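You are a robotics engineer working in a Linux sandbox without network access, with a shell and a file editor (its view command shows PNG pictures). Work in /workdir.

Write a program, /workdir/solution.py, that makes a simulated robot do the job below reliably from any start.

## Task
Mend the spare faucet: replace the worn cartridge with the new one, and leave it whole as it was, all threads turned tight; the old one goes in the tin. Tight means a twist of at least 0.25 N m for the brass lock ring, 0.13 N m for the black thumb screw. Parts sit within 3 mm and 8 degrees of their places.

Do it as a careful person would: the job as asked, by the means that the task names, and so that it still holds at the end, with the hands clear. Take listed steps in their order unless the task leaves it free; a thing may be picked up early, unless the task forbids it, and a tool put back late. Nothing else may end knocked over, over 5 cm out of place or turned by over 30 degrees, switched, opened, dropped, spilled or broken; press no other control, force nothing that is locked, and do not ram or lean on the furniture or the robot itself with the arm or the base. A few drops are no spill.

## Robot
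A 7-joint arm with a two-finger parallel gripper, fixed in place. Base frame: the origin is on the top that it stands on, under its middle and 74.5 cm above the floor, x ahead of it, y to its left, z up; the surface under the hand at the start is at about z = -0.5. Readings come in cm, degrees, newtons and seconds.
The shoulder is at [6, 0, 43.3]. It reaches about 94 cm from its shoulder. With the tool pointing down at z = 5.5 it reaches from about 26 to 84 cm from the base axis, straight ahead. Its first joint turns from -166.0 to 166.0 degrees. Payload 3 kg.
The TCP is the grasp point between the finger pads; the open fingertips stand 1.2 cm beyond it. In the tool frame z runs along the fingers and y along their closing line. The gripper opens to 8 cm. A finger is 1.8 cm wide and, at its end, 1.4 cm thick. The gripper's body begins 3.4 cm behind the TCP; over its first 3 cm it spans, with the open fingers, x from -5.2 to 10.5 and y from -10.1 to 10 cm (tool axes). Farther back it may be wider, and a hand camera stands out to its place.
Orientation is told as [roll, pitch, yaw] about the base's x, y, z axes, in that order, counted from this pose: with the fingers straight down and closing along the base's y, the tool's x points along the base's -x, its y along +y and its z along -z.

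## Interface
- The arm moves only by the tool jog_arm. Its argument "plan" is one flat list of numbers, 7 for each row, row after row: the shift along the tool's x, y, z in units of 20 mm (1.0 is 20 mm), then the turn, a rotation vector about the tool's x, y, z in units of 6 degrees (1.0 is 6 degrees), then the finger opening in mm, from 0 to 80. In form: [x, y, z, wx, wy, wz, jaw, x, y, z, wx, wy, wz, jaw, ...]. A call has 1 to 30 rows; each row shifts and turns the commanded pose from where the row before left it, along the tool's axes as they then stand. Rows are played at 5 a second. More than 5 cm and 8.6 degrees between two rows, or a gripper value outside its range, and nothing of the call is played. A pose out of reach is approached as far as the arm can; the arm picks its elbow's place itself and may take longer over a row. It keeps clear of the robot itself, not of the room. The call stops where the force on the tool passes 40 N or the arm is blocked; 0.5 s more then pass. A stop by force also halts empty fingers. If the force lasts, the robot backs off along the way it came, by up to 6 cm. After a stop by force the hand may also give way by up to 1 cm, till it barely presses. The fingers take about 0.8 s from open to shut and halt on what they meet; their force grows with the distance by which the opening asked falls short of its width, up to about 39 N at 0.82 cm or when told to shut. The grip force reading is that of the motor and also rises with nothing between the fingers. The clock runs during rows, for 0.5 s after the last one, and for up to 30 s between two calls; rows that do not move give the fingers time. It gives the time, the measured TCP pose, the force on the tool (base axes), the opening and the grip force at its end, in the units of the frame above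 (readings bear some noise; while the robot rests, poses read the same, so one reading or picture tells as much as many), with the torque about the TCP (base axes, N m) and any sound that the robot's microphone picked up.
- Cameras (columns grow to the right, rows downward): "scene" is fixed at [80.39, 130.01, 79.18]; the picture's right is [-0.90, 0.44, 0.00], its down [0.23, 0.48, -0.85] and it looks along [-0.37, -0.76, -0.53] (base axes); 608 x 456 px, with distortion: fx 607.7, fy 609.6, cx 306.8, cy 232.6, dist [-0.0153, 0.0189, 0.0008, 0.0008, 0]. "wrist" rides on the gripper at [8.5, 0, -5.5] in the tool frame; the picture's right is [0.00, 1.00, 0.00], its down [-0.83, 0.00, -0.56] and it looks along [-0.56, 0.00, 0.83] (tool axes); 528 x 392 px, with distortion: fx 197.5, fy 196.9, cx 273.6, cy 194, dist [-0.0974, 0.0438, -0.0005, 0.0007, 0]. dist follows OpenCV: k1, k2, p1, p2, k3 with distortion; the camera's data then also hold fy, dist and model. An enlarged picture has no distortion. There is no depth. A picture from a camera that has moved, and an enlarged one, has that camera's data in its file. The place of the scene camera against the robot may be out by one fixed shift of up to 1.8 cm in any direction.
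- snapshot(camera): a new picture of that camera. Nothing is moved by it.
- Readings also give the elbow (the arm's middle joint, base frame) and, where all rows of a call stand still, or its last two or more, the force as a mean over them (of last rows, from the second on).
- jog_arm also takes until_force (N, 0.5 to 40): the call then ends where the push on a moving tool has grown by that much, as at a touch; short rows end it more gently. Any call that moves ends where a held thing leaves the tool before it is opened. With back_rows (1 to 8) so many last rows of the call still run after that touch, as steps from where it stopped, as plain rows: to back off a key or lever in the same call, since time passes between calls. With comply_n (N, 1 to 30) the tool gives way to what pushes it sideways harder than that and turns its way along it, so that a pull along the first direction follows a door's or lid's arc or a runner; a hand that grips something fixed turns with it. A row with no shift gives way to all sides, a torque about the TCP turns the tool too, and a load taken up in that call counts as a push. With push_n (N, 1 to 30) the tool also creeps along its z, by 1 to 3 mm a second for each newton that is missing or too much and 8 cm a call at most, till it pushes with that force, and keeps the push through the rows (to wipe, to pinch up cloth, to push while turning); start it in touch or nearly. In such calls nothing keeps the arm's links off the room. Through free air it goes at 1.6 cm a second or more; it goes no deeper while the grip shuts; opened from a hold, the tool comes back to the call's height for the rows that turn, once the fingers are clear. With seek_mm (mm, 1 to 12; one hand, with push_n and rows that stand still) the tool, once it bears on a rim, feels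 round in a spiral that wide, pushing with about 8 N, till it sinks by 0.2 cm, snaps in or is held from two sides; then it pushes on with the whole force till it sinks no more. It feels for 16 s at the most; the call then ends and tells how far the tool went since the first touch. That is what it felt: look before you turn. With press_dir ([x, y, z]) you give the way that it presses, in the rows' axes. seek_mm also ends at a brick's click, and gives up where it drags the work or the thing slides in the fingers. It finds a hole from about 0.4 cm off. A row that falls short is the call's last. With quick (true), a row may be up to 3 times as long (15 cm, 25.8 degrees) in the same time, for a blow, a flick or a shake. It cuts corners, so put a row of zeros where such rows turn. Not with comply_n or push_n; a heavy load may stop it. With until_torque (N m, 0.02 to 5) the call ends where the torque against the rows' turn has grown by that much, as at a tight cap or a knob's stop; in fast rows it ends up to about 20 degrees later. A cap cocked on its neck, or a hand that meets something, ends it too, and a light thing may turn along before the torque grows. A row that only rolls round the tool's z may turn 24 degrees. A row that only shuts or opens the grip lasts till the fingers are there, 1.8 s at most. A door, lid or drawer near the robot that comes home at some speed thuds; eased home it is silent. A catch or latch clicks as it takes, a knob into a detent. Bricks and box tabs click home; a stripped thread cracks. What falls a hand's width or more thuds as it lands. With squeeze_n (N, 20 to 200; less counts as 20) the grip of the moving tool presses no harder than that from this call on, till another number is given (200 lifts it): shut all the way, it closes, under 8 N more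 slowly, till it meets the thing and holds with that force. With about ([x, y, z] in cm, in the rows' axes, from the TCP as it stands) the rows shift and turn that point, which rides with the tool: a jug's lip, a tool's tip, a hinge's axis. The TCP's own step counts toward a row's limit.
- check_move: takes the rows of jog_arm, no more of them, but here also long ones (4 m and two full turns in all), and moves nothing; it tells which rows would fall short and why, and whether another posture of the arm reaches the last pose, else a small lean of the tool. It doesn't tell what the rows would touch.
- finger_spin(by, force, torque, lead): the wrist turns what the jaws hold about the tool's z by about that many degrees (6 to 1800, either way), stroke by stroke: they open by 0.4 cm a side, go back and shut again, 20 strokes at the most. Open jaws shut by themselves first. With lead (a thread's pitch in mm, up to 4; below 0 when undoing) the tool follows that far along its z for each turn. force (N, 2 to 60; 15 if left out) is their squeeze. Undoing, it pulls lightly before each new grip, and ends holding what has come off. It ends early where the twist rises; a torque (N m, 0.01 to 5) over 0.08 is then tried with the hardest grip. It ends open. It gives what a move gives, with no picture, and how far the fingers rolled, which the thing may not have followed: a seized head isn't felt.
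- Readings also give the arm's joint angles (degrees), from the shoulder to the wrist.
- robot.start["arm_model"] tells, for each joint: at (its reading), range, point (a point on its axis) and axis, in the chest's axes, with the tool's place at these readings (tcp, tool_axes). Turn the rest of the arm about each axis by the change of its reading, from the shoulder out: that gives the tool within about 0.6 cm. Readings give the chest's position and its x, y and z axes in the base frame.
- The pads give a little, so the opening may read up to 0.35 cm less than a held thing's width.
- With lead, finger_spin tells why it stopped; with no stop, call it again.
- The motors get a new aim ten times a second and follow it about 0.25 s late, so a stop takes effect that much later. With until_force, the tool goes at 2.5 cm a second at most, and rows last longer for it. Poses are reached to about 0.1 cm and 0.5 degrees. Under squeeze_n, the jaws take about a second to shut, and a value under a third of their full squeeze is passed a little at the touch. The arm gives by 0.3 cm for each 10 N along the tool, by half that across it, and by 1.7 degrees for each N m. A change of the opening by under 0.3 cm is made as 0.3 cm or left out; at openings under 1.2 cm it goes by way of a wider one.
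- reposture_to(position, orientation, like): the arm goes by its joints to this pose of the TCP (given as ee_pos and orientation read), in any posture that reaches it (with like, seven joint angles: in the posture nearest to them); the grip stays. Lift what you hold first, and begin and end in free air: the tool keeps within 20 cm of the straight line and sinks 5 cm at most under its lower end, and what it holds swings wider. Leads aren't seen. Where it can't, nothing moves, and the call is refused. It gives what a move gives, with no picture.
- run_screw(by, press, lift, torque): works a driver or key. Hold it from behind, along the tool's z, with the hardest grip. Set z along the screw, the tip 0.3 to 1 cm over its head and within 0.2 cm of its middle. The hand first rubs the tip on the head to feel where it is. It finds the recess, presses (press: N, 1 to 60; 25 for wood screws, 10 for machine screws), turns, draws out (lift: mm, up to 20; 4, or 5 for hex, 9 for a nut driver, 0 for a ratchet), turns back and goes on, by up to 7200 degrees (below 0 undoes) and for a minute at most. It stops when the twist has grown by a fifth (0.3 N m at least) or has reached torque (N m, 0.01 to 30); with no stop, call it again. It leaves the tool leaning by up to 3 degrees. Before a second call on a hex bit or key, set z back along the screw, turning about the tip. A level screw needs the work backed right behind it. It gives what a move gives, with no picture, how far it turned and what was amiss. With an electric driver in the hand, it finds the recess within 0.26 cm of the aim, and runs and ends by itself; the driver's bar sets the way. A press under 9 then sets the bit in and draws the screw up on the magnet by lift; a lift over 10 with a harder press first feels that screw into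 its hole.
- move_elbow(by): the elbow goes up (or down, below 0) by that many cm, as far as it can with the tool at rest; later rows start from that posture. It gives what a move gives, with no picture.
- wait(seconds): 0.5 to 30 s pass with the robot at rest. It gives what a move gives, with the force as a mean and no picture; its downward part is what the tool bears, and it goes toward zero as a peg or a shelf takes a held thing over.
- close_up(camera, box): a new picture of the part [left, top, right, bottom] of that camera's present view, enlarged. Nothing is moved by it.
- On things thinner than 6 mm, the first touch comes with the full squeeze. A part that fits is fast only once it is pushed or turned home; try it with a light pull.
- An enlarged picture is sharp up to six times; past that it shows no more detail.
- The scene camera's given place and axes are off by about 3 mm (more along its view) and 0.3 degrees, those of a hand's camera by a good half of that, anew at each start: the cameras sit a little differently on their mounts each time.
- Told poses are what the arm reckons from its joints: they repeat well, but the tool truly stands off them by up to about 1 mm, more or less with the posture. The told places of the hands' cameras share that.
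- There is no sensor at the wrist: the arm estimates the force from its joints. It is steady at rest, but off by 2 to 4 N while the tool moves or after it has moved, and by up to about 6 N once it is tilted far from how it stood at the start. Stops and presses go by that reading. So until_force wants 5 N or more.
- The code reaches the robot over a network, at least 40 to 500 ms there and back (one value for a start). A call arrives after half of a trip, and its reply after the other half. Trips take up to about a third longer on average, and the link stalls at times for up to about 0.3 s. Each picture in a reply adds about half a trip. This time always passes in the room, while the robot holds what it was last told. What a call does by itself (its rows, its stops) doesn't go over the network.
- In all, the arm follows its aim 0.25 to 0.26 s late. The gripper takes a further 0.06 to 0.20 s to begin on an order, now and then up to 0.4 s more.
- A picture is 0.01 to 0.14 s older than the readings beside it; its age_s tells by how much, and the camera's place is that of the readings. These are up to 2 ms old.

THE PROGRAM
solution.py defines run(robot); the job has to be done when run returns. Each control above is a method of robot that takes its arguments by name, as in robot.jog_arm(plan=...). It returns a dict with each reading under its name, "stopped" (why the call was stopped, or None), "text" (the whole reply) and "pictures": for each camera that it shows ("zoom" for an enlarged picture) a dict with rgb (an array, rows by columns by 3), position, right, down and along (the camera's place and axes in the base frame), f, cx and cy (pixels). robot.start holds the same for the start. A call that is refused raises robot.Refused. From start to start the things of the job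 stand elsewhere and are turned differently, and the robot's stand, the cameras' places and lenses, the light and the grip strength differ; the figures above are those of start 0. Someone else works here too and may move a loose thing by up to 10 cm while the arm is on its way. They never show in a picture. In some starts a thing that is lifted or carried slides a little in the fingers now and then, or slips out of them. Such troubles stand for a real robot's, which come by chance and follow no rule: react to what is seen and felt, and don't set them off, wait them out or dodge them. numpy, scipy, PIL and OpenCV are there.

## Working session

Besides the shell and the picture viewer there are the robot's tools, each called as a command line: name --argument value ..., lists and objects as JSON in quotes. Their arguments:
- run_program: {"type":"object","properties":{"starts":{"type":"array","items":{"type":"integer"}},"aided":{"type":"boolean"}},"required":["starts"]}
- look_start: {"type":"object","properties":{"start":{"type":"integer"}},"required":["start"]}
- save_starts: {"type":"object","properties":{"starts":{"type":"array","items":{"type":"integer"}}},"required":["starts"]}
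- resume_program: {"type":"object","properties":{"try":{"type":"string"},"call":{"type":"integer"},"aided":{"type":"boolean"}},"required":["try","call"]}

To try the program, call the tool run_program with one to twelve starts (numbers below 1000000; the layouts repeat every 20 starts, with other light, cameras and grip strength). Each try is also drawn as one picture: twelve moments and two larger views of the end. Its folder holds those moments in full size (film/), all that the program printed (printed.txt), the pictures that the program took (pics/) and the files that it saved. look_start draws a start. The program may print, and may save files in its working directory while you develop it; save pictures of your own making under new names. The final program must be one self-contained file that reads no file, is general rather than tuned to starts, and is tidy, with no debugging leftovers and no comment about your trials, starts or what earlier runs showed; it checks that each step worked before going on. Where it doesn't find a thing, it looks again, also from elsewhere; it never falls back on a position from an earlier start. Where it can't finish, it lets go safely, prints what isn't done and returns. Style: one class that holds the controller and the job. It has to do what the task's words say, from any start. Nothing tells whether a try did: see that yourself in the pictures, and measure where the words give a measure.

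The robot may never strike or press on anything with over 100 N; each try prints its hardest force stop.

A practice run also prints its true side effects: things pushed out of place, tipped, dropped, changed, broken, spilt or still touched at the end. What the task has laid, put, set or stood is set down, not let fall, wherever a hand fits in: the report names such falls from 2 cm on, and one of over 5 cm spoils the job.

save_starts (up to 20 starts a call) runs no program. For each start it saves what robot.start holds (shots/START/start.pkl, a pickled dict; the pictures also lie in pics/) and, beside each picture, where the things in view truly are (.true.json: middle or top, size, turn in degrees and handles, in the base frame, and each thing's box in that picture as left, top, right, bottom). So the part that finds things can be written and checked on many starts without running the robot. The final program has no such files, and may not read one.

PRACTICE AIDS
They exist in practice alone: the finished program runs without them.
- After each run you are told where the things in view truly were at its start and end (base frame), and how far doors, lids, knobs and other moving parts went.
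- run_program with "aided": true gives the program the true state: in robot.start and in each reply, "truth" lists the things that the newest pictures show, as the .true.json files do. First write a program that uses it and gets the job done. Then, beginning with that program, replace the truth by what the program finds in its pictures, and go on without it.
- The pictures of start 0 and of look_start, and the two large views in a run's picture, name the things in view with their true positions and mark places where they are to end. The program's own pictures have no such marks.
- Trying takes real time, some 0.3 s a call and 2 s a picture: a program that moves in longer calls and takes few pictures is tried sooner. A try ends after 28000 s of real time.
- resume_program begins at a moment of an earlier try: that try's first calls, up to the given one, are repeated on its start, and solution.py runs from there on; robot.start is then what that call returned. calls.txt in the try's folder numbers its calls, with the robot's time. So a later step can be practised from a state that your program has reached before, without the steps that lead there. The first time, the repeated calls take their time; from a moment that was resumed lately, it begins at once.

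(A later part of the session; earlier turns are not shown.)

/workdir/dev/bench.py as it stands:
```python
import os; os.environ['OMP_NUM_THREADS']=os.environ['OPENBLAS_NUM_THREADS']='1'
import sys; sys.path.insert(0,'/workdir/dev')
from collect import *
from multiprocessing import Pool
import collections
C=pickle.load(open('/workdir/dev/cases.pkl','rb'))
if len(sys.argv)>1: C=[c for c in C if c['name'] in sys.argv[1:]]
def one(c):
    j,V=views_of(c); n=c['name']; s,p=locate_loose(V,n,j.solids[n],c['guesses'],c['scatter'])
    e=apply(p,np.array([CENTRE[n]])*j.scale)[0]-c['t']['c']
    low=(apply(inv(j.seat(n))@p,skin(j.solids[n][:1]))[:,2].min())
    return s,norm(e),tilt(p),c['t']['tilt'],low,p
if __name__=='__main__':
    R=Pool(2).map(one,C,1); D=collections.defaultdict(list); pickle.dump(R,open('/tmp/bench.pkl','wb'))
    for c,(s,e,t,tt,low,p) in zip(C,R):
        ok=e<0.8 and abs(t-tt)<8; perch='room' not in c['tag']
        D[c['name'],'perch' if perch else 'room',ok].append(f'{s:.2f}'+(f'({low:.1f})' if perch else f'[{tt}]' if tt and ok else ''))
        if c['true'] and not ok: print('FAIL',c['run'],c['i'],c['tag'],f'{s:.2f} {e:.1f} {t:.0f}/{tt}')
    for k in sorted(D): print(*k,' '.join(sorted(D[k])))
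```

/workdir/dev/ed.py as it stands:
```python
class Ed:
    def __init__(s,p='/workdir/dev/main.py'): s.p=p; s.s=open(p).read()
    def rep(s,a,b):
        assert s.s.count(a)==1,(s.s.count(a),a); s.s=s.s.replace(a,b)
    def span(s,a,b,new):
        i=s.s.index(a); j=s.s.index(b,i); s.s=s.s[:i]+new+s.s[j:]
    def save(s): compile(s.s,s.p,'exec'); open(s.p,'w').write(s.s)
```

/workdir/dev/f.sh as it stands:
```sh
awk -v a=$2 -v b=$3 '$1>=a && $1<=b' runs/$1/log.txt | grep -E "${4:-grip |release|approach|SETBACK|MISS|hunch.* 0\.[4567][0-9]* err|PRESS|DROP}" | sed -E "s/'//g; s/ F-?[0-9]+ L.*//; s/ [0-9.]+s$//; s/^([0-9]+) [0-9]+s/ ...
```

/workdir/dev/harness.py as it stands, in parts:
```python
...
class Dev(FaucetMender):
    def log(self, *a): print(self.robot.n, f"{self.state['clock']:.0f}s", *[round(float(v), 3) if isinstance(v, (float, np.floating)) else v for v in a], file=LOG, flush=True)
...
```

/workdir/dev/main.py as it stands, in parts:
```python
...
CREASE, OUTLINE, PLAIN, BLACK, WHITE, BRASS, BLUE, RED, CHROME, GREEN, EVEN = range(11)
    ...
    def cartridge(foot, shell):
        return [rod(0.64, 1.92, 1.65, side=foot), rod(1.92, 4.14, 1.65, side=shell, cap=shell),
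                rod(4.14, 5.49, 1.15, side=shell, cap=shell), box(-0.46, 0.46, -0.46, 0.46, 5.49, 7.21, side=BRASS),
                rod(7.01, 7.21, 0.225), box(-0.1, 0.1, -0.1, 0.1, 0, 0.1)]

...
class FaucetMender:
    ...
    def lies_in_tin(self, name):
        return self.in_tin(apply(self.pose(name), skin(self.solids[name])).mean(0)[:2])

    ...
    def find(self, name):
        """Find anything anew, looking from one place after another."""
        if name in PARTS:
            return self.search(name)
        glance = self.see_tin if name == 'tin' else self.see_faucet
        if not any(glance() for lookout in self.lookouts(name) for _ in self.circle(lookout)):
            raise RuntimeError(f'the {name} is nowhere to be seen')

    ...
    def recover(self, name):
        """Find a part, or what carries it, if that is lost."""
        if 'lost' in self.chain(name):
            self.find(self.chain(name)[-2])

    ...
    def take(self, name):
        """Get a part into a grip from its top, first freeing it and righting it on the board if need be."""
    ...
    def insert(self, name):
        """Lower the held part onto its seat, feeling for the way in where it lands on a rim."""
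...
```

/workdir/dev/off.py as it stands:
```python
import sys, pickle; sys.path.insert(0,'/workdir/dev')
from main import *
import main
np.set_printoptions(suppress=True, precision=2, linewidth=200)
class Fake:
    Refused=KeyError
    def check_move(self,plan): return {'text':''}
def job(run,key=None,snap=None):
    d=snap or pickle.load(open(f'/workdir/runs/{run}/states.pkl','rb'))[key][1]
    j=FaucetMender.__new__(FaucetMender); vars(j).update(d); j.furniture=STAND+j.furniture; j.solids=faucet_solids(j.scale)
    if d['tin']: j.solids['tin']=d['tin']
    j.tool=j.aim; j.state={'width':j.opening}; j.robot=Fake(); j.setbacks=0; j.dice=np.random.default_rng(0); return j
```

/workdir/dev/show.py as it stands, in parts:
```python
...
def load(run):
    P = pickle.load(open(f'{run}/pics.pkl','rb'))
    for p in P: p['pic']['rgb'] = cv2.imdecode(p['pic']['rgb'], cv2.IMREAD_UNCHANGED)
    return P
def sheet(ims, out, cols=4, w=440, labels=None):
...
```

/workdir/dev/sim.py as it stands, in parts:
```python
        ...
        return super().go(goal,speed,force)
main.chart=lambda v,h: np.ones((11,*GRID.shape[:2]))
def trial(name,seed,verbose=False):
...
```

```bash
cd /workdir && python3 - <<'E'
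import sys; sys.path.insert(0,'dev')
from ed import Ed
e=Ed()
e.span('''        """Stand a part in the tin; one''','''            self.take(name)
            along''','''        """Stand a part in the tin."""
        self.recover(name)
        if self.setbacks:
            self.find('tin')
        if not self.lies_in_tin(name):
''')
e.save()
E
bash dev/f.sh 054_start9 175 520 "SETBACK|MOVED|grip |heard|hunch.* 0\.[34567][0-9]* err|====" 130; python3 dev/hv.py 054_start6:82 054_start6:103
```

```text
180 grip lever 3.639 35.1 [ 0.02 -0.02 0.05] [-0.9, -2.0, 0.8] -169.0
187 heard thud
187 !! SETBACK a part slipped out of the fingers [remove, park, set_down, approach, approach, travel, play] [0.2, 7.7, 14.4, 164.8
228 hunch 35 lever room 0.591 err [0.05 0.06 0.24] tilt 0.0/0 yaw 0.0
518 ==== remove dome elbow [-8. 12. 4.]
```

View /workdir/m1.png

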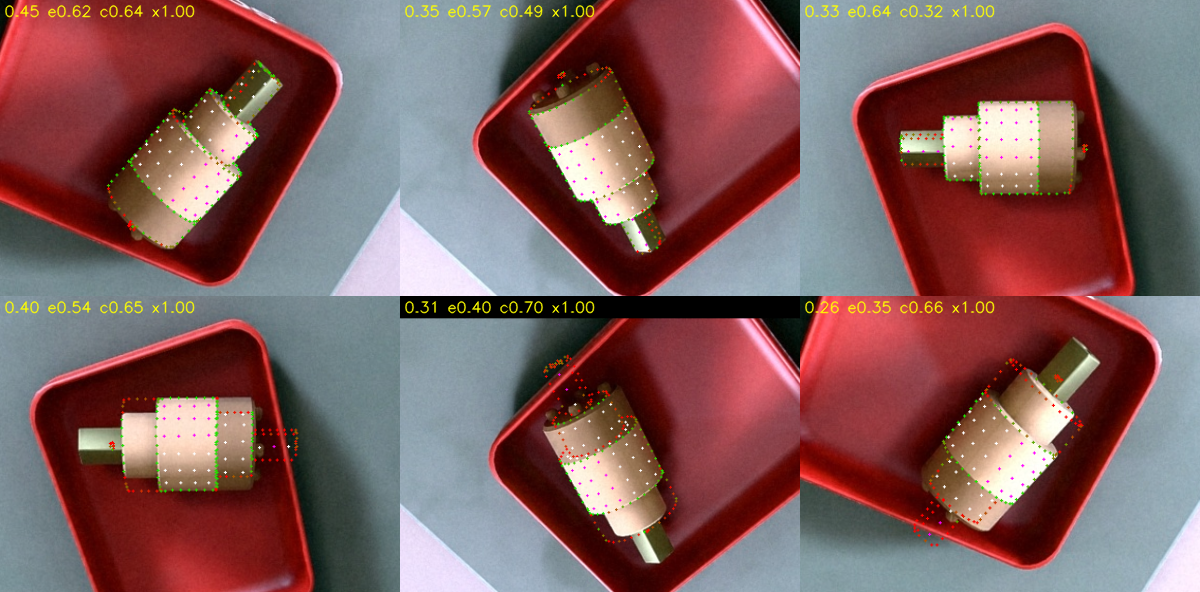

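```bash
cd /workdir && bash dev/f.sh 054_start9 228 520 "hunch" 90 | head -30; cat > /tmp/t.py <<'E'
import sys; sys.path.insert(0,'/workdir/dev')
from hv import *
P=load('runs/054_start9')
print({(tuple(p['truth']['screw']['c'])) for p in P if 'truth' in p})
W=[i for i,p in enumerate(P) if p['tag']=='wide' and i>38][:9]
sheet([P[i]['pic']['rgb'] for i in W],'m1.png',3,440,W)
E
python3 /tmp/t.py
```

```text
228 hunch 35 lever room 0.591 err [0.05 0.06 0.24] tilt 0.0/0 yaw 0.0
241 hunch 38 screw lever 0.222 err [-2.28 0.12 2.28] tilt 83.3/57
267 hunch 44 screw room 0.163 err [-5.82 2.4 0.07] tilt 87.5/57
280 hunch 47 screw room 0.286 err [-4.44 6.49 0.82] tilt 0.0/57
295 hunch 50 screw room 0.253 err [17.49 29.19 -2.3 ] tilt 96.0/57
309 hunch 53 screw room 0.099 err [-39.61 18.53 -2.12] tilt 99.9/57
323 hunch 56 screw room 0.179 err [33.07 31.54 -0.09] tilt 74.2/57
349 hunch 62 screw room 0.075 err [-16.05 -8.24 0.21] tilt 99.4/57
363 hunch 65 screw room 0.273 err [24.48 30.58 -0.23] tilt 89.4/57
376 hunch 68 screw room 0.171 err [-30.96 19.96 -2.01] tilt 119.9/57
388 hunch 71 screw room 0.154 err [-34.62 20.21 -1.08] tilt 122.2/57
414 hunch 77 screw room 0.082 err [-42.85 18.52 -1.64] tilt 111.7/57
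428 hunch 80 screw room 0.252 err [14.76 27.95 -1.22] tilt 84.3/57
441 hunch 83 screw room 0.223 err [19.95 28.55 -2.7 ] tilt 55.9/57
454 hunch 86 screw room 0.113 err [26.25 31.16 -2.35] tilt 0.0/57
481 hunch 92 screw room 0.251 err [-4.42 6.47 0.81] tilt 0.0/57
494 hunch 95 screw room 0.064 err [-15.57 -8.58 0.14] tilt 111.8/57
506 hunch 98 screw room 0.222 err [-17.45 25.54 -0.71] tilt 77.5/57
518 hunch 101 screw room 0.217 err [-27.12 20.92 -2.04] tilt 127.0/57
{(np.float64(46.8), np.float64(5.6), np.float64(16.4)), (np.float64(44.4), np.float64(7.6), np.float64(2.3)), (np.float64(46.8), np.float64(5.5), np.float64(14.0)), (np.float64(44.4), np.float64(7.5), np.float64(2.3)), (np.float64(46.8), np.float64(5.5), np.float64(13.7))}
```

View /workdir/m1.png

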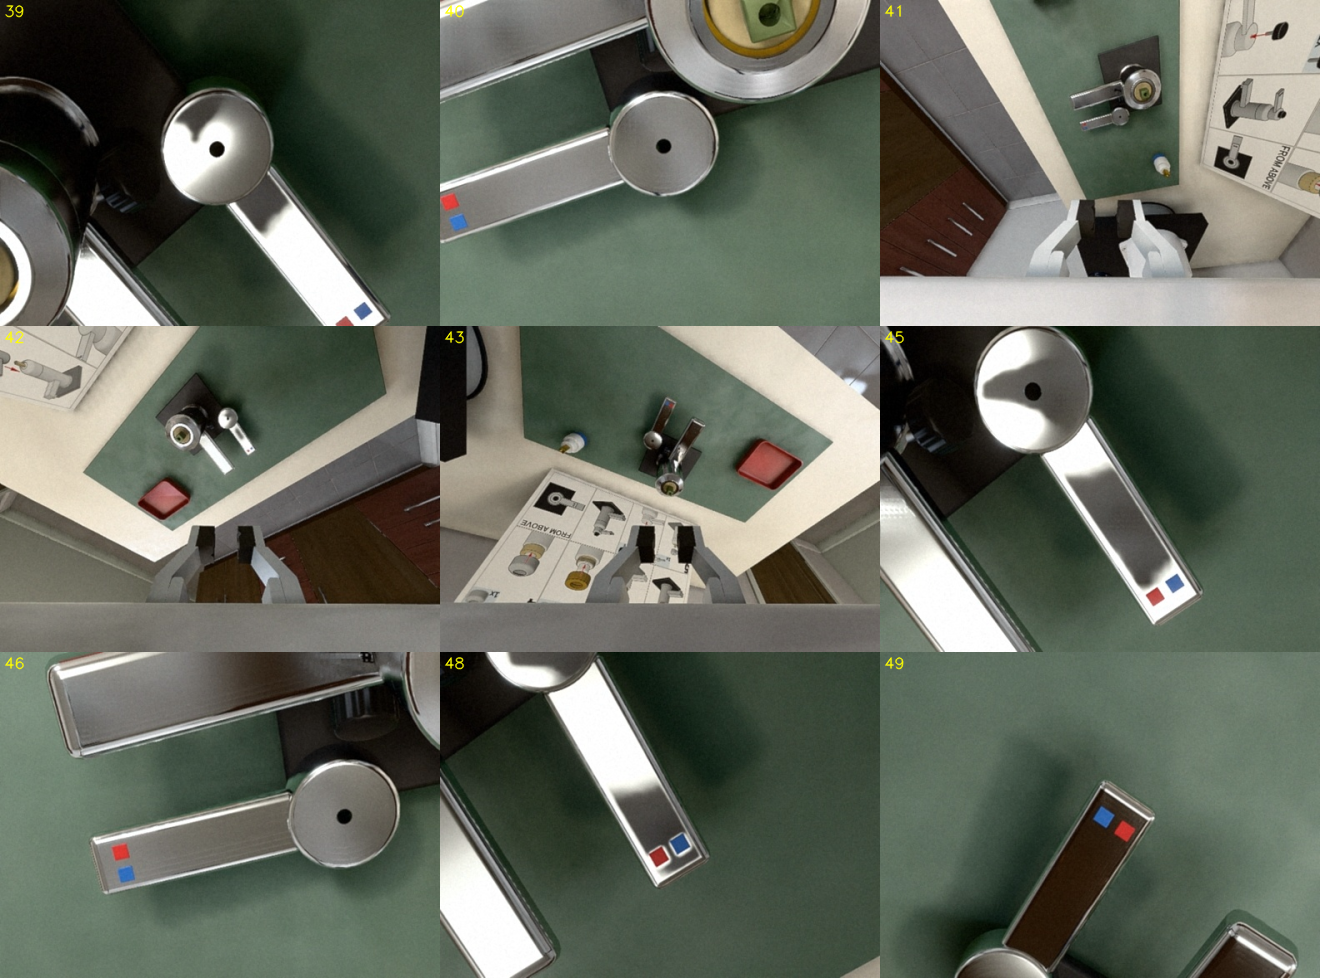

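```bash
cd /workdir && cat > /tmp/t.py <<'E'
import glob,re,collections
n=collections.Counter(); s=collections.Counter(); T=collections.Counter()
for f in sorted(glob.glob('runs/0[345]*/log.txt')):
    held=None; drop=False; k=0
    for l in open(f):
        w=l.split()
        if len(w)<4 or not w[1].endswith('s'): continue
        if w[2]=='grip': held=w[3]; t0=int(w[1][:-1]); n[held]+=1; drop=False; k+=1
        if w[2]=='DROP': drop=True
        if w[2]=='====': key=' '.join(w[3:5])
        if w[2]=='release' and held: T[held]+=int(w[1][:-1])-t0
        if 'SETBACK a part slipped' in l and not drop: s[held]+=1; print(f[5:16],key,held,'carry',k,'after',int(w[1][:-1])-t0,'s', l.split("'")[-4])
print(n,s,T)
E
python3 /tmp/t.py
```

```text
033_start23 remove lever lever carry 1 after 8 s travel
033_start23 fit new new carry 5 after 3 s travel
033_start33 fit ring ring carry 6 after 4 s travel
041_start47 fit dome dome carry 8 after 13 s travel
042_start17 fit new new carry 6 after 4 s travel
042_start18 fit new new carry 5 after 7 s travel
044_start7/ remove dome dome carry 2 after 4 s go
044_start7/ remove ring ring carry 4 after 6 s go
045_start25 remove lever lever carry 1 after 11 s travel
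045_start25 remove ring ring carry 3 after 12 s travel
045_start9/ remove lever lever carry 1 after 11 s travel
048_start73 remove lever lever carry 1 after 11 s travel
048_start73 fit lever lever carry 9 after 5 s travel
048_start74 fit lever lever carry 8 after 4 s travel
048_start78 remove lever lever carry 1 after 9 s travel
048_start78 fit lever lever carry 9 after 8 s travel
048_start80 fit ring ring carry 6 after 5 s travel
049_start78 fit lever lever carry 2 after 8 s travel
051_start86 remove ring ring carry 3 after 14 s travel
051_start86 fit new new carry 5 after 6 s travel
054_start9/ remove lever lever carry 1 after 13 s travel
Counter({'dome': 212, 'lever': 208, 'worn': 198, 'ring': 171, 'new': 162, 'screw': 6}) Counter({'lever': 10, 'ring': 5, 'new': 4, 'dome': 2}) Counter({'lever': 3589, 'dome': 3532, 'ring': 3036, 'worn': 2775, 'new': 2696, 'screw': 104})
```

```bash
cd /workdir && python3 dev/collect.py '039*' '04*' '05*' && OMP_NUM_THREADS=1 timeout 280 python3 dev/bench.py worn; python3 - <<'E'
import sys; sys.path.insert(0,'dev')
from ed import Ed
e=Ed()
e.rep("WHITE, BRASS, BLUE, RED, CHROME, GREEN, EVEN = range(11)","WHITE, TAN, BRASS, BLUE, RED, CHROME, GREEN, EVEN = range(12)")
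e.rep("    maps[BRASS] = (hue > 15) & (hue < 80) & (saturation > 0.3)\n","    maps[TAN] = (hue > 15) & (hue < 80) & (saturation > np.where(value > 0.7, 0.08, 0.3))\n    maps[BRASS] = maps[TAN] & (saturation > 0.3)\n")
e.rep("cartridge(PLAIN, BRASS)","cartridge(PLAIN, TAN)")
e.save()
E
sed -i 's/np.ones((11,/np.ones((12,/' dev/sim.py;  OMP_NUM_THREADS=1 timeout 280 python3 dev/bench.py worn
```

```text
575 409
Still running in the background as job /tmp/bash_jobs.1000/c373014cfcbc (pid 15427).
```

```bash
cd /workdir; cat /tmp/bash_jobs.1000/c373014cfcbc/rc 2>/dev/null; tail -40 /tmp/bash_jobs.1000/c373014cfcbc/stdout; tail -5 /tmp/bash_jobs.1000/c373014cfcbc/stderr; grep -n TAN dev/main.py; wc -l dev/main.py; awk 'length>120' dev/main.py
```

```text
575 409
17:CREASE, OUTLINE, PLAIN, BLACK, WHITE, TAN, BRASS, BLUE, RED, CHROME, GREEN, EVEN = range(12)
237:        'worn': cartridge(PLAIN, TAN),
299:STAND = [box(-21, 14.7, -14.7, 21.2, -2, 10.2), box(-10, 15, -10, 10, 10, 52)]
322:    maps[TAN] = (hue > 15) & (hue < 80) & (saturation > np.where(value > 0.7, 0.08, 0.3))
323:    maps[BRASS] = maps[TAN] & (saturation > 0.3)
563:        self.furniture = list(STAND)
616:        self.furniture = STAND + moved([box(-10, 0, -40, 40, -5, 32)], foot @ turn(y=-29))
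1363 dev/main.py
```

```bash
cd /workdir; sed -n 1,420p dev/main.py
```

```text
"""Mends the spare faucet: strips it, puts the worn cartridge in the tin and rebuilds it round the new one.

Lengths are in cm and angles in degrees; poses are 4 x 4 matrices. Things are modelled as convex solids,
which are matched to the edges and colours of wrist pictures and kept clear of in moves.
"""
from contextlib import suppress
from itertools import product
from types import SimpleNamespace

import cv2
import numpy as np
from numpy.linalg import inv, norm
from scipy import ndimage
from scipy.spatial.transform import Rotation

# Kinds of marks on a solid: two kinds of edge, then the colours of faces. EVEN is like its surroundings.
CREASE, OUTLINE, PLAIN, BLACK, WHITE, TAN, BRASS, BLUE, RED, CHROME, GREEN, EVEN = range(12)

# Per part, at the nominal size: what carries it and how high; how far above that seat it first meets
# its counterpart, and how far above it is clear; its width and the height of the fingertips in a grip;
# the turns between equal grips and between equal seats; the fingertips' opening, height and force in
# a press on its top.
PARTS = {name: SimpleNamespace(**dict(zip(
    ('carrier', 'seat', 'entry', 'clear', 'width', 'tips', 'grips', 'seats', 'straddle', 'top', 'push'), row)))
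    for name, row in {
        'worn': ('faucet', 6.20, 3.3, 5.1, 0.94, 5.50, 90, 90, 2.8, 4.08, 26),
        'new': ('faucet', 6.20, 3.3, 5.1, 0.94, 5.50, 90, 90, 2.8, 4.08, 26),
        'ring': ('faucet', 9.14, 1.3, 5.4, 4.48, 0.40, 10, 20, 2.8, 1.72, 8),
        'dome': ('faucet', 8.94, 2.0, 5.6, 5.11, 0.55, 10, 20, 2.4, 2.81, 26),
        'lever': ('faucet', 11.93, 1.5, 2.7, 3.62, 0.40, 360, 360, 2.8, 2.02, 10),
        'screw': ('lever', 0.73, 1.3, 2.7, 1.99, 1.50, 20, 20, 0.6, 2.38, 8)}.items()}

# Per part: the tilts at which it may be left on the board, best first; from those below 90 it rights itself.
TILTS = {'worn': (0, 8, 90), 'ring': (0, 15, 30, 45, 90, 105, 180), 'lever': (0, 15, 30, 45, 58, 62, 66, 180),
         'new': (0, 8, 90), 'dome': (0, 15, 30, 45, 90, 105, 180), 'screw': (90, 105, 180)}

# Per round part: the heights at which it can be gripped from any side, best first, with its widths there.
GIRTHS = {'worn': [(5.3, 2.3), (3.0, 3.3), (1.3, 3.3)], 'ring': [(0.55, 4.48)], 'screw': [(1.8, 1.99)],
          'new': [(5.3, 2.3), (3.0, 3.3), (1.3, 3.3)], 'dome': [(1.0, 5.11)]}

# Per thread: its pitch and its length in turns; the twist that counts as tight and the twist not to pass.
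THREADS = {'ring': SimpleNamespace(pitch=0.15, turns=3.2, tight=0.3, ample=0.42),
           'screw': SimpleNamespace(pitch=0.07, turns=4.3, tight=0.15, ample=0.35)}
FASTENERS = {'lever': 'screw', 'ring': 'ring'}
RUNNING_TWIST = 0.3  # N m; much more would turn the whole faucet

TIP = 1.2           # from the TCP to the fingertips
PLAY = 1.3          # how much wider than a part the fingers open
BOARD_THICKNESS = 0.85
TIN_RIM, TIN_FLOOR = 2.7, 0.4
FAIR_MATCH, GOOD_MATCH, SURE_MATCH = 0.33, 0.38, 0.48
SHOULDER = np.array([6.0, 0.0])
FINGERS_DOWN = np.diag([-1.0, 1.0, -1.0, 1.0])
GRID = np.stack(np.meshgrid(np.arange(-40, 100, 0.5), np.arange(-100, 100, 0.5)), -1)


# ---------------------------------------------------------------- poses

def shift(x=0.0, y=0.0, z=0.0):
    pose = np.eye(4)
    pose[:3, 3] = x, y, z
    return pose


def turn(x=0.0, y=0.0, z=0.0):
    pose = np.eye(4)
    pose[:3, :3] = cv2.Rodrigues(np.radians([x, y, z]))[0]
    return pose


def nudge(by):
    return shift(*by[:3]) @ turn(*by[3:6])


def scaling(factor):
    return np.diag([factor, factor, factor, 1.0])


def apply(pose, points):
    return points @ np.swapaxes(pose[..., :3, :3], -1, -2) + pose[..., None, :3, 3]


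def unit(vectors):
    return vectors / np.maximum(norm(vectors, axis=-1, keepdims=True), 1e-9)


def rotvec(pose):
    return Rotation.from_matrix(pose[:3, :3]).as_rotvec(degrees=True)


def heading(pose):
    return np.degrees(np.arctan2(pose[1, 0] - pose[0, 1], pose[0, 0] + pose[1, 1]))


def spacing(first, second):
    """Horizontal distance between two poses."""
    return norm(first[:2, 3] - second[:2, 3])


def tilt(pose):
    return np.degrees(np.arccos(np.clip(pose[2, 2], -1, 1)))


def radius(pose):
    return norm(pose[:2, 3] - SHOULDER)


def outward(pose):
    return unit(pose[:2, 3] - SHOULDER)


def within_radii(pose, least, most):
    """The pose, shifted toward or away from the shoulder until it lies between two radii."""
    return shift(*outward(pose) * (np.clip(radius(pose), least, most) - radius(pose))) @ pose


def within_reach(pose):
    return within_radii(pose, np.interp(pose[2, 3], [7, 12, 17], [25, 29, 31]), 78)


def easy_heading(pose):
    """The tool's heading at which the last joint is in the middle of its range."""
    return np.degrees(np.arctan2(*outward(pose)[::-1])) + 45


def wrist_turn(pose):
    return (heading(pose @ FINGERS_DOWN) - easy_heading(pose) + 180) % 360 - 180


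def strain(pose):
    """The cost of a tool pose to the wrist, which bends little toward the base; infinite beyond the arm's range."""
    x, y = outward(pose)
    bend = 1.3 * (radius(pose) - 44) + 1.2 * pose[2, 3] - 86 * pose[:2, 2] @ [x, y]
    cramp = 90 * abs(pose[:2, 2] @ [-y, x]) - bend
    stretch = radius(pose) - 28 * pose[:2, 2] @ [x, y]
    if pose[2, 2] > -0.3 or abs(pose[2, 1]) > 0.75 or cramp > 32 or stretch > 81 or abs(wrist_turn(pose)) > 150:
        return np.inf
    return (wrist_turn(pose) / 70) ** 2 + 10 * abs(pose[2, 1]) + max(0, cramp - 12) / 3 + 2 * max(0, stretch - 76)


def over(pose, height, wrist):
    """A tool pose with the fingers down, at some height over a pose."""
    place = shift(*pose[:2, 3], pose[2, 3] + height)
    return place @ turn(z=easy_heading(place) + wrist) @ FINGERS_DOWN


def between(start, goal, step, angle=8.0):
    """Tool poses along a straight line, turning the way round that the wrist allows."""
    first, last = (easy_heading(pose) + wrist_turn(pose) for pose in (start, goal))
    lean = rotvec(inv(start) @ turn(z=first - last) @ goal)
    way = goal[:3, 3] - start[:3, 3]
    count = int(max(norm(way) / step, (norm(lean) + abs(last - first)) / angle)) + 1
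    poses = []
    for share in np.arange(1, count + 1) / count:
        poses.append(turn(z=share * (last - first)) @ start @ turn(*share * lean))
        poses[-1][:3, 3] = start[:3, 3] + share * way
    return poses


# ---------------------------------------------------------------- solids

def loft(lower, upper, side=PLAIN, cap=PLAIN, sole=PLAIN):
    """The convex solid between two outlines: its face planes, and marks on its edges and coloured faces.

    A mark is a row of position, direction, the normals of the faces on either side, and kind.
    """
    lower, upper = np.array(lower, float), np.array(upper, float)
    along = np.roll(lower, -1, 0) - lower
    walls = unit(np.cross(along, upper - lower))
    axis = np.tile(unit(np.cross(along[0], along[1])), (len(walls), 1))
    marks = []

    def strew(starts, ends, lefts, rights, kind, pitch):
        for start, end, left, right in zip(starts, ends, lefts, rights):
            count = max(1, round(norm(end - start) / pitch))
            for share in (np.arange(count) + 0.5) / count:
                marks.append([*(start + share * (end - start)), *unit(end - start), *left, *right, kind])

    for rim, facing in ((lower, -axis), (upper, axis)):
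        strew(rim, np.roll(rim, -1, 0), walls, facing, CREASE, 0.3)
    strew(lower, upper, walls, np.roll(walls, 1, 0), CREASE if len(walls) == 4 else OUTLINE, 0.3)
    few = slice(None, None, 1 if len(walls) == 4 else 2)
    if side != PLAIN:
        feet, heads = ((rim + np.roll(rim, -1, 0))[few] / 2 for rim in (lower, upper))
        strew(feet, heads, walls[few], walls[few], side, 0.6)
    for rim, facing, colour in ((lower, -axis, sole), (upper, axis, cap)):
        if colour != PLAIN:
            inner = 0.8 * rim[few] + 0.2 * rim.mean(0)
            strew(inner, np.roll(inner, -1, 0), facing, facing, colour, 0.6)
    normals = np.vstack([walls, -axis[0], axis[0]])
    offsets = (normals * np.vstack([lower, lower[0], upper[0]])).sum(1)
    return SimpleNamespace(normals=normals, offsets=offsets, marks=np.array(marks))


def rod(z0, z1, r0, r1=None, **colours):
    angles = np.linspace(0, 2 * np.pi, max(12, round(20 * r0)), endpoint=False)
    return loft(*([(r * np.cos(a), r * np.sin(a), z) for a in angles] for z, r in ((z0, r0), (z1, r1 or r0))),
                **colours)


def box(x0, x1, y0, y1, z0, z1, rise=0.0, **colours):
    return loft(*([(x0, y0, z), (x1, y0, z + rise), (x1, y1, z + rise), (x0, y1, z)] for z in (z0, z1)), **colours)


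def moved(solids, pose):
    """Solids carried to a pose, which may also scale them."""
    size = norm(pose[:3, 0])
    rotation = pose[:3, :3].T / size
    carried = []
    for solid in solids:
        normals = solid.normals @ rotation
        directions = (solid.marks[:, 3:12].reshape(-1, 3) @ rotation).reshape(-1, 9)
        carried.append(SimpleNamespace(normals=normals, offsets=solid.offsets * size + normals @ pose[:3, 3],
                                       marks=np.c_[apply(pose, solid.marks[:, :3]), directions, solid.marks[:, 12]]))
    return carried


def skin(solids, stride=1):
    return np.vstack([solid.marks[::stride, :3] for solid in solids])


def distance(points, solids):
    """A lower bound of the distance from each set of points to the solids."""
    return np.min([(points @ solid.normals.T - solid.offsets).max(-1).min(-1) for solid in solids], 0)


def faucet_solids(scale):
    """The shapes of the faucet and its parts, each standing on its origin; spout and handle point along x."""
    def cartridge(foot, shell):
        return [rod(0.64, 1.92, 1.65, side=foot), rod(1.92, 4.14, 1.65, side=shell, cap=shell),
                rod(4.14, 5.49, 1.15, side=shell, cap=shell), box(-0.46, 0.46, -0.46, 0.46, 5.49, 7.21, side=BRASS),
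                rod(7.01, 7.21, 0.225), box(-0.1, 0.1, -0.1, 0.1, 0, 0.1)]

    shapes = {
        'faucet': [box(-5.2, 5.2, -5.71, 5.71, 0, 1.28, cap=BLACK), rod(1.28, 1.6, 2.83), rod(1.6, 8.96, 2.57),
                   rod(8.96, 10.07, 1.87, side=BRASS), box(2.2, 11.22, -1.24, 1.24, 4.85, 5.1, 1.55, cap=CHROME)],
        'worn': cartridge(PLAIN, TAN),
        'new': cartridge(BLUE, WHITE),
        'ring': [rod(0, 1.82, 2.16, side=BRASS, cap=BRASS, sole=BRASS), rod(1.3, 1.82, 1.22), rod(0, 0.5, 1.9)],
        'dome': [rod(0, 2.03, 2.57, side=CHROME, sole=CHROME), rod(2.03, 2.84, 2.57, 1.62, side=CHROME),
                 rod(2.3, 2.84, 1.29), rod(0, 0.5, 2.35)],
        'lever': [rod(0.06, 1.87, 1.81, side=CHROME, sole=CHROME), rod(1.87, 2.02, 1.81, 1.71, cap=CHROME),
                  box(1.5, 8.3, -0.91, 0.91, 1.43, 1.82, 0.77, cap=CHROME, sole=CHROME),
                  box(7.23, 7.81, 0.16, 0.74, 2.28, 2.48, 0.065, cap=BLUE),
                  box(7.23, 7.81, -0.74, -0.16, 2.28, 2.48, 0.065, cap=RED), box(-0.5, 0.5, -0.5, 0.5, 0.06, 0.5)],
        'screw': [rod(0, 1.33, 0.17), rod(1.33, 2.17, 1.03, side=BLACK, sole=BLACK),
                  rod(2.17, 2.33, 1.03, 0.89, cap=BLACK)]}
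    return {name: moved(solids, scaling(scale)) for name, solids in shapes.items()}


def attitudes(name):
    """Rotations, about 30 degrees apart, that cover the ways in which a part can lie."""
    if name == 'lever':
        return [turn(z=yaw) @ turn(x=roll) for yaw, roll in product(range(0, 360, 30), repeat=2)]
    return [turn(z=yaw) @ turn(y=pitch) for pitch in range(0, 181, 30)
            for yaw in range(0, 360, {0: 120, 30: 45, 150: 45, 180: 120}.get(pitch, 30))]


def resting(solids, attitude):
    """The pose of a shape that lies in some attitude on a level top, centred on the origin."""
    points = apply(attitude, skin(solids))
    return shift(*-(points.min(0) + points.max(0))[:2] / 2, -points[:, 2].min()) @ attitude


def top_grasps(name, scale):
    """Tool poses for gripping a part from its top, in its own frame, their costs and the part's width there."""
    part = PARTS[name]
    goals, costs = [], []
    for lean in (0, 10, -10, 20, -20, 30, -30, 38, -38, 45, -45, 52, -52):
        tips = part.tips * scale + (0.2 if name == 'screw' else 0.9) * abs(np.sin(np.radians(lean)))
        for skew in (0, 25, -25) if name == 'lever' else (0,):
            for yaw in range(skew, 360 + skew, part.grips):
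                goals.append(shift(z=tips) @ turn(z=yaw) @ turn(y=lean) @ shift(z=TIP) @ FINGERS_DOWN)
                costs.append(abs(lean) / 5 + abs(skew) / 8)
    return goals, costs, part.width * scale


def spare_grasps(name, scale, solids, pose):
    """Sets of the same for shifting a part however it lies: across its axis, or the lever first by its handle."""
    holds = [(shift(z=height * scale), width, range(0, 360, 15)) for height, width in GIRTHS.get(name, ())]
    if name == 'lever':
        roll, width = (90, 0.39) if abs(pose[2, 1]) > 0.7 else (0, 2.0)
        holds = [(shift(7 * scale, 0, 2.25 * scale) @ turn(x=roll), width, (0, 180)),
                 (shift(z=scale), PARTS[name].width, (0, 30, 150, 180, 210, 330))]
    ground, tips = apply(pose, skin(solids))[:, 2].min() + 0.15, np.array([[-0.9, 0, TIP], [0.9, 0, TIP]])
    for hold, width, yaws in holds:
        goals, costs = [], []
        for yaw, lean in product(yaws, range(0, 360, 5)):
            goal = hold @ turn(z=yaw) @ turn(y=lean) @ shift(z=TIP / 2) @ FINGERS_DOWN
            goals.append(shift(*pose[2, :3] * max(ground - apply(pose @ goal, tips)[:, 2].min(), 0)) @ goal)
            costs.append(50 * goal[2, 2] + (25 * goal[0, 2] if name == 'lever' else -15 * goal[2, 0]))
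        yield goals, costs, width * scale


PALM = [box(-3.2, 3.2, -10.2, 10.2, -16, -3.4), box(-5.3, 0, -2.5, 2.5, -11, -4.2), box(0, 10, -1, 1, -11, -6),
        *moved([box(-1.3, 1.3, -2.2, 2.2, -3, 0)], shift(8.5, 0, -5.5) @ turn(y=-34)), box(-5, 5, -5, 5, -33, -10)]
PALM_IN_VIEW = [box(-2, 2, -10.2, 10.2, -11, -3.65)]
FINGER = [box(-0.9, 0.9, 0, 1.4, -1, TIP), box(-1, 1, 0.6, 3, -3.4, -1)]
STAND = [box(-21, 14.7, -14.7, 21.2, -2, 10.2), box(-10, 15, -10, 10, 10, 52)]


def finger_solids(opening):
    return moved(FINGER, shift(y=opening / 2)) + moved(FINGER, turn(z=180) @ shift(y=opening / 2))


# ---------------------------------------------------------------- pictures

def camera_pose(picture):
    return np.vstack([np.transpose([picture[key] for key in ('right', 'down', 'along', 'position')]), [0, 0, 0, 1]])


def colour_maps(rgb):
    hue, saturation, value = cv2.split(cv2.cvtColor(rgb, cv2.COLOR_RGB2HSV))
    green = (hue > 85) & (hue < 185) & (saturation > 0.08) & (value > 0.06)
    dark = False
    if green.any():
        dark = value < 0.36 * np.percentile(value[green], 75)
        green &= saturation > 0.45 * np.percentile(saturation[green], 75)
    maps = np.zeros((EVEN + 1, *hue.shape), bool)
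    maps[BLACK] = (value < 0.45) & (saturation * value < 0.08) & (dark | ~green)
    maps[WHITE] = (value > 0.2) & (saturation < 0.3) & ~green
    maps[TAN] = (hue > 15) & (hue < 80) & (saturation > np.where(value > 0.7, 0.08, 0.3))
    maps[BRASS] = maps[TAN] & (saturation > 0.3)
    maps[BLUE] = (hue > 190) & (hue < 240) & (saturation > 0.35)
    maps[RED] = ((hue > 335) | (hue < 18)) & (saturation > 0.3) & (saturation * value > 0.08)
    maps[CHROME], maps[GREEN] = ~green & ~(maps[BRASS] & (saturation > 0.45)), green
    maps[EVEN] = norm(rgb - cv2.medianBlur(np.uint8(255 * rgb), 31) / 255, axis=-1) < 0.12
    return maps


def edge_strength(slopes, across):
    """How clearly, from 0 to 1, the picture changes in the given directions and not along them."""
    x, y = across[..., :1], across[..., 1:]
    strength = norm(slopes[0] * x + slopes[1] * y, axis=-1) - 1.5 * norm(slopes[1] * x - slopes[0] * y, axis=-1)
    return np.maximum(strength, 0) / (np.maximum(strength, 0) + 0.012)


def edge_distances(slopes):
    """For eight directions, the distance from each pixel to the nearest edge across that direction."""
    rows, columns = np.indices(slopes[0].shape[:2], np.float32)
    maps = []
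    for angle in np.arange(8) * np.pi / 8:
        x, y = across = np.float32([np.cos(angle), np.sin(angle)])
        strength = edge_strength(slopes, across)
        beside = np.maximum(cv2.remap(strength, columns + x, rows + y, cv2.INTER_LINEAR),
                            cv2.remap(strength, columns - x, rows - y, cv2.INTER_LINEAR))
        maps.append(cv2.distanceTransform(np.uint8((strength < beside) | (strength < 0.4)), cv2.DIST_L2, 3))
    return np.minimum(maps, 999)


def tint_of(grey_pixels):
    grey = np.median(np.float32(grey_pixels).reshape(-1, 3), 0) + 1
    return grey / grey.mean()


def study(picture, mount_error, tint, screens):
    """An undistorted picture as a view: its camera, edges and colours, and the solids that hide things in it."""
    rgb = cv2.GaussianBlur(np.float32(picture['rgb']) / 255, (0, 0), 0.9)
    slopes = [cv2.Sobel(np.sqrt(rgb + 0.03), cv2.CV_32F, *order) / 8 for order in ((1, 0), (0, 1))]
    return SimpleNamespace(camera=camera_pose(picture) @ mount_error, focal=picture['f'],
                           centre=np.array([picture['cx'], picture['cy']]), size=np.array(rgb.shape[1::-1]),
                           slopes=slopes, distances=edge_distances(slopes), screens=screens,
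                           colours=colour_maps(np.minimum(rgb / tint, 1 / tint.max())))


def project(view, points):
    return points[..., :2] / np.maximum(points[..., 2:], 0.1) * view.focal + view.centre


def pixel_indices(view, points):
    """Rows and columns of points in the camera's frame, and which of them lie within the picture."""
    pixels = project(view, points).round().astype(int)
    within = ((pixels >= 0) & (pixels < view.size)).all(-1)
    return pixels[..., 1] * within, pixels[..., 0] * within, within


def hidden(points, eye, solids):
    """Which points the solids hide from the eye."""
    found = np.zeros(len(points), bool)
    for solid in solids:
        outside = points @ solid.normals.T - solid.offsets + 0.03
        leaving = (eye - points) @ solid.normals.T
        crossing = -outside / np.where(leaving == 0, 1e-9, leaving)
        found |= np.where(leaving < 0, crossing, 0).max(1) < np.where(leaving >= 0, crossing, 1).min(1)
    return found


def facing(view, solids, pose, most=2000):
    """Marks of a shape on the side that the camera sees; glossy faces that do not look up mirror the board."""
    eye = (inv(pose) @ view.camera)[:3, 3]
    marks = np.vstack([solid.marks for solid in solids])
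    left, right = ((unit(eye - marks[:, :3]) * marks[:, i:i + 3]).sum(1) > 0.25 * (marks[:, 12] > OUTLINE)
                   for i in (6, 9))
    marks = marks[np.where(marks[:, 12] == OUTLINE, left ^ right, left | right)]
    mirrors = np.isin(marks[:, 12], (BLACK, CHROME)) & (marks[:, 6:9] @ pose[2, :3] < 0.5)
    if (marks[~mirrors, 12] > OUTLINE).sum() > 3:
        marks = marks[~mirrors]
    marks = marks[::len(marks) // most + 1]
    return marks[~hidden(marks[:, :3], eye, solids)]


def visible(view, solids, pose, most=2000):
    marks = facing(view, solids, pose, most)
    return marks[~hidden(apply(pose, marks[:, :3]), view.camera[:3, 3], view.screens)]


def trace(view, pose, marks):
    """Pixels of marks, the directions across their edges, and which lie within the picture."""
    seen = inv(view.camera) @ pose
    pixels = project(view, apply(seen, marks[:, :3]))
    along = unit(project(view, apply(seen, marks[:, :3] + 0.01 * marks[:, 3:6])) - pixels)
    return pixels, along[:, ::-1] * [1, -1], ((pixels > 2) & (pixels < view.size - 3)).all(1)


def nearest_edges(view, pixels, across, spread):
    """How far across each mark the likeliest edge lies, and how well it fits."""
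    steps = np.arange(-2.5 * spread - 2, 2.5 * spread + 2, 0.5)
    probes = np.float32(pixels[:, None] + steps[:, None] * across[:, None])
    slopes = [cv2.remap(slope, probes, None, cv2.INTER_CUBIC) for slope in view.slopes]
    strength = edge_strength(slopes, across[:, None])
```

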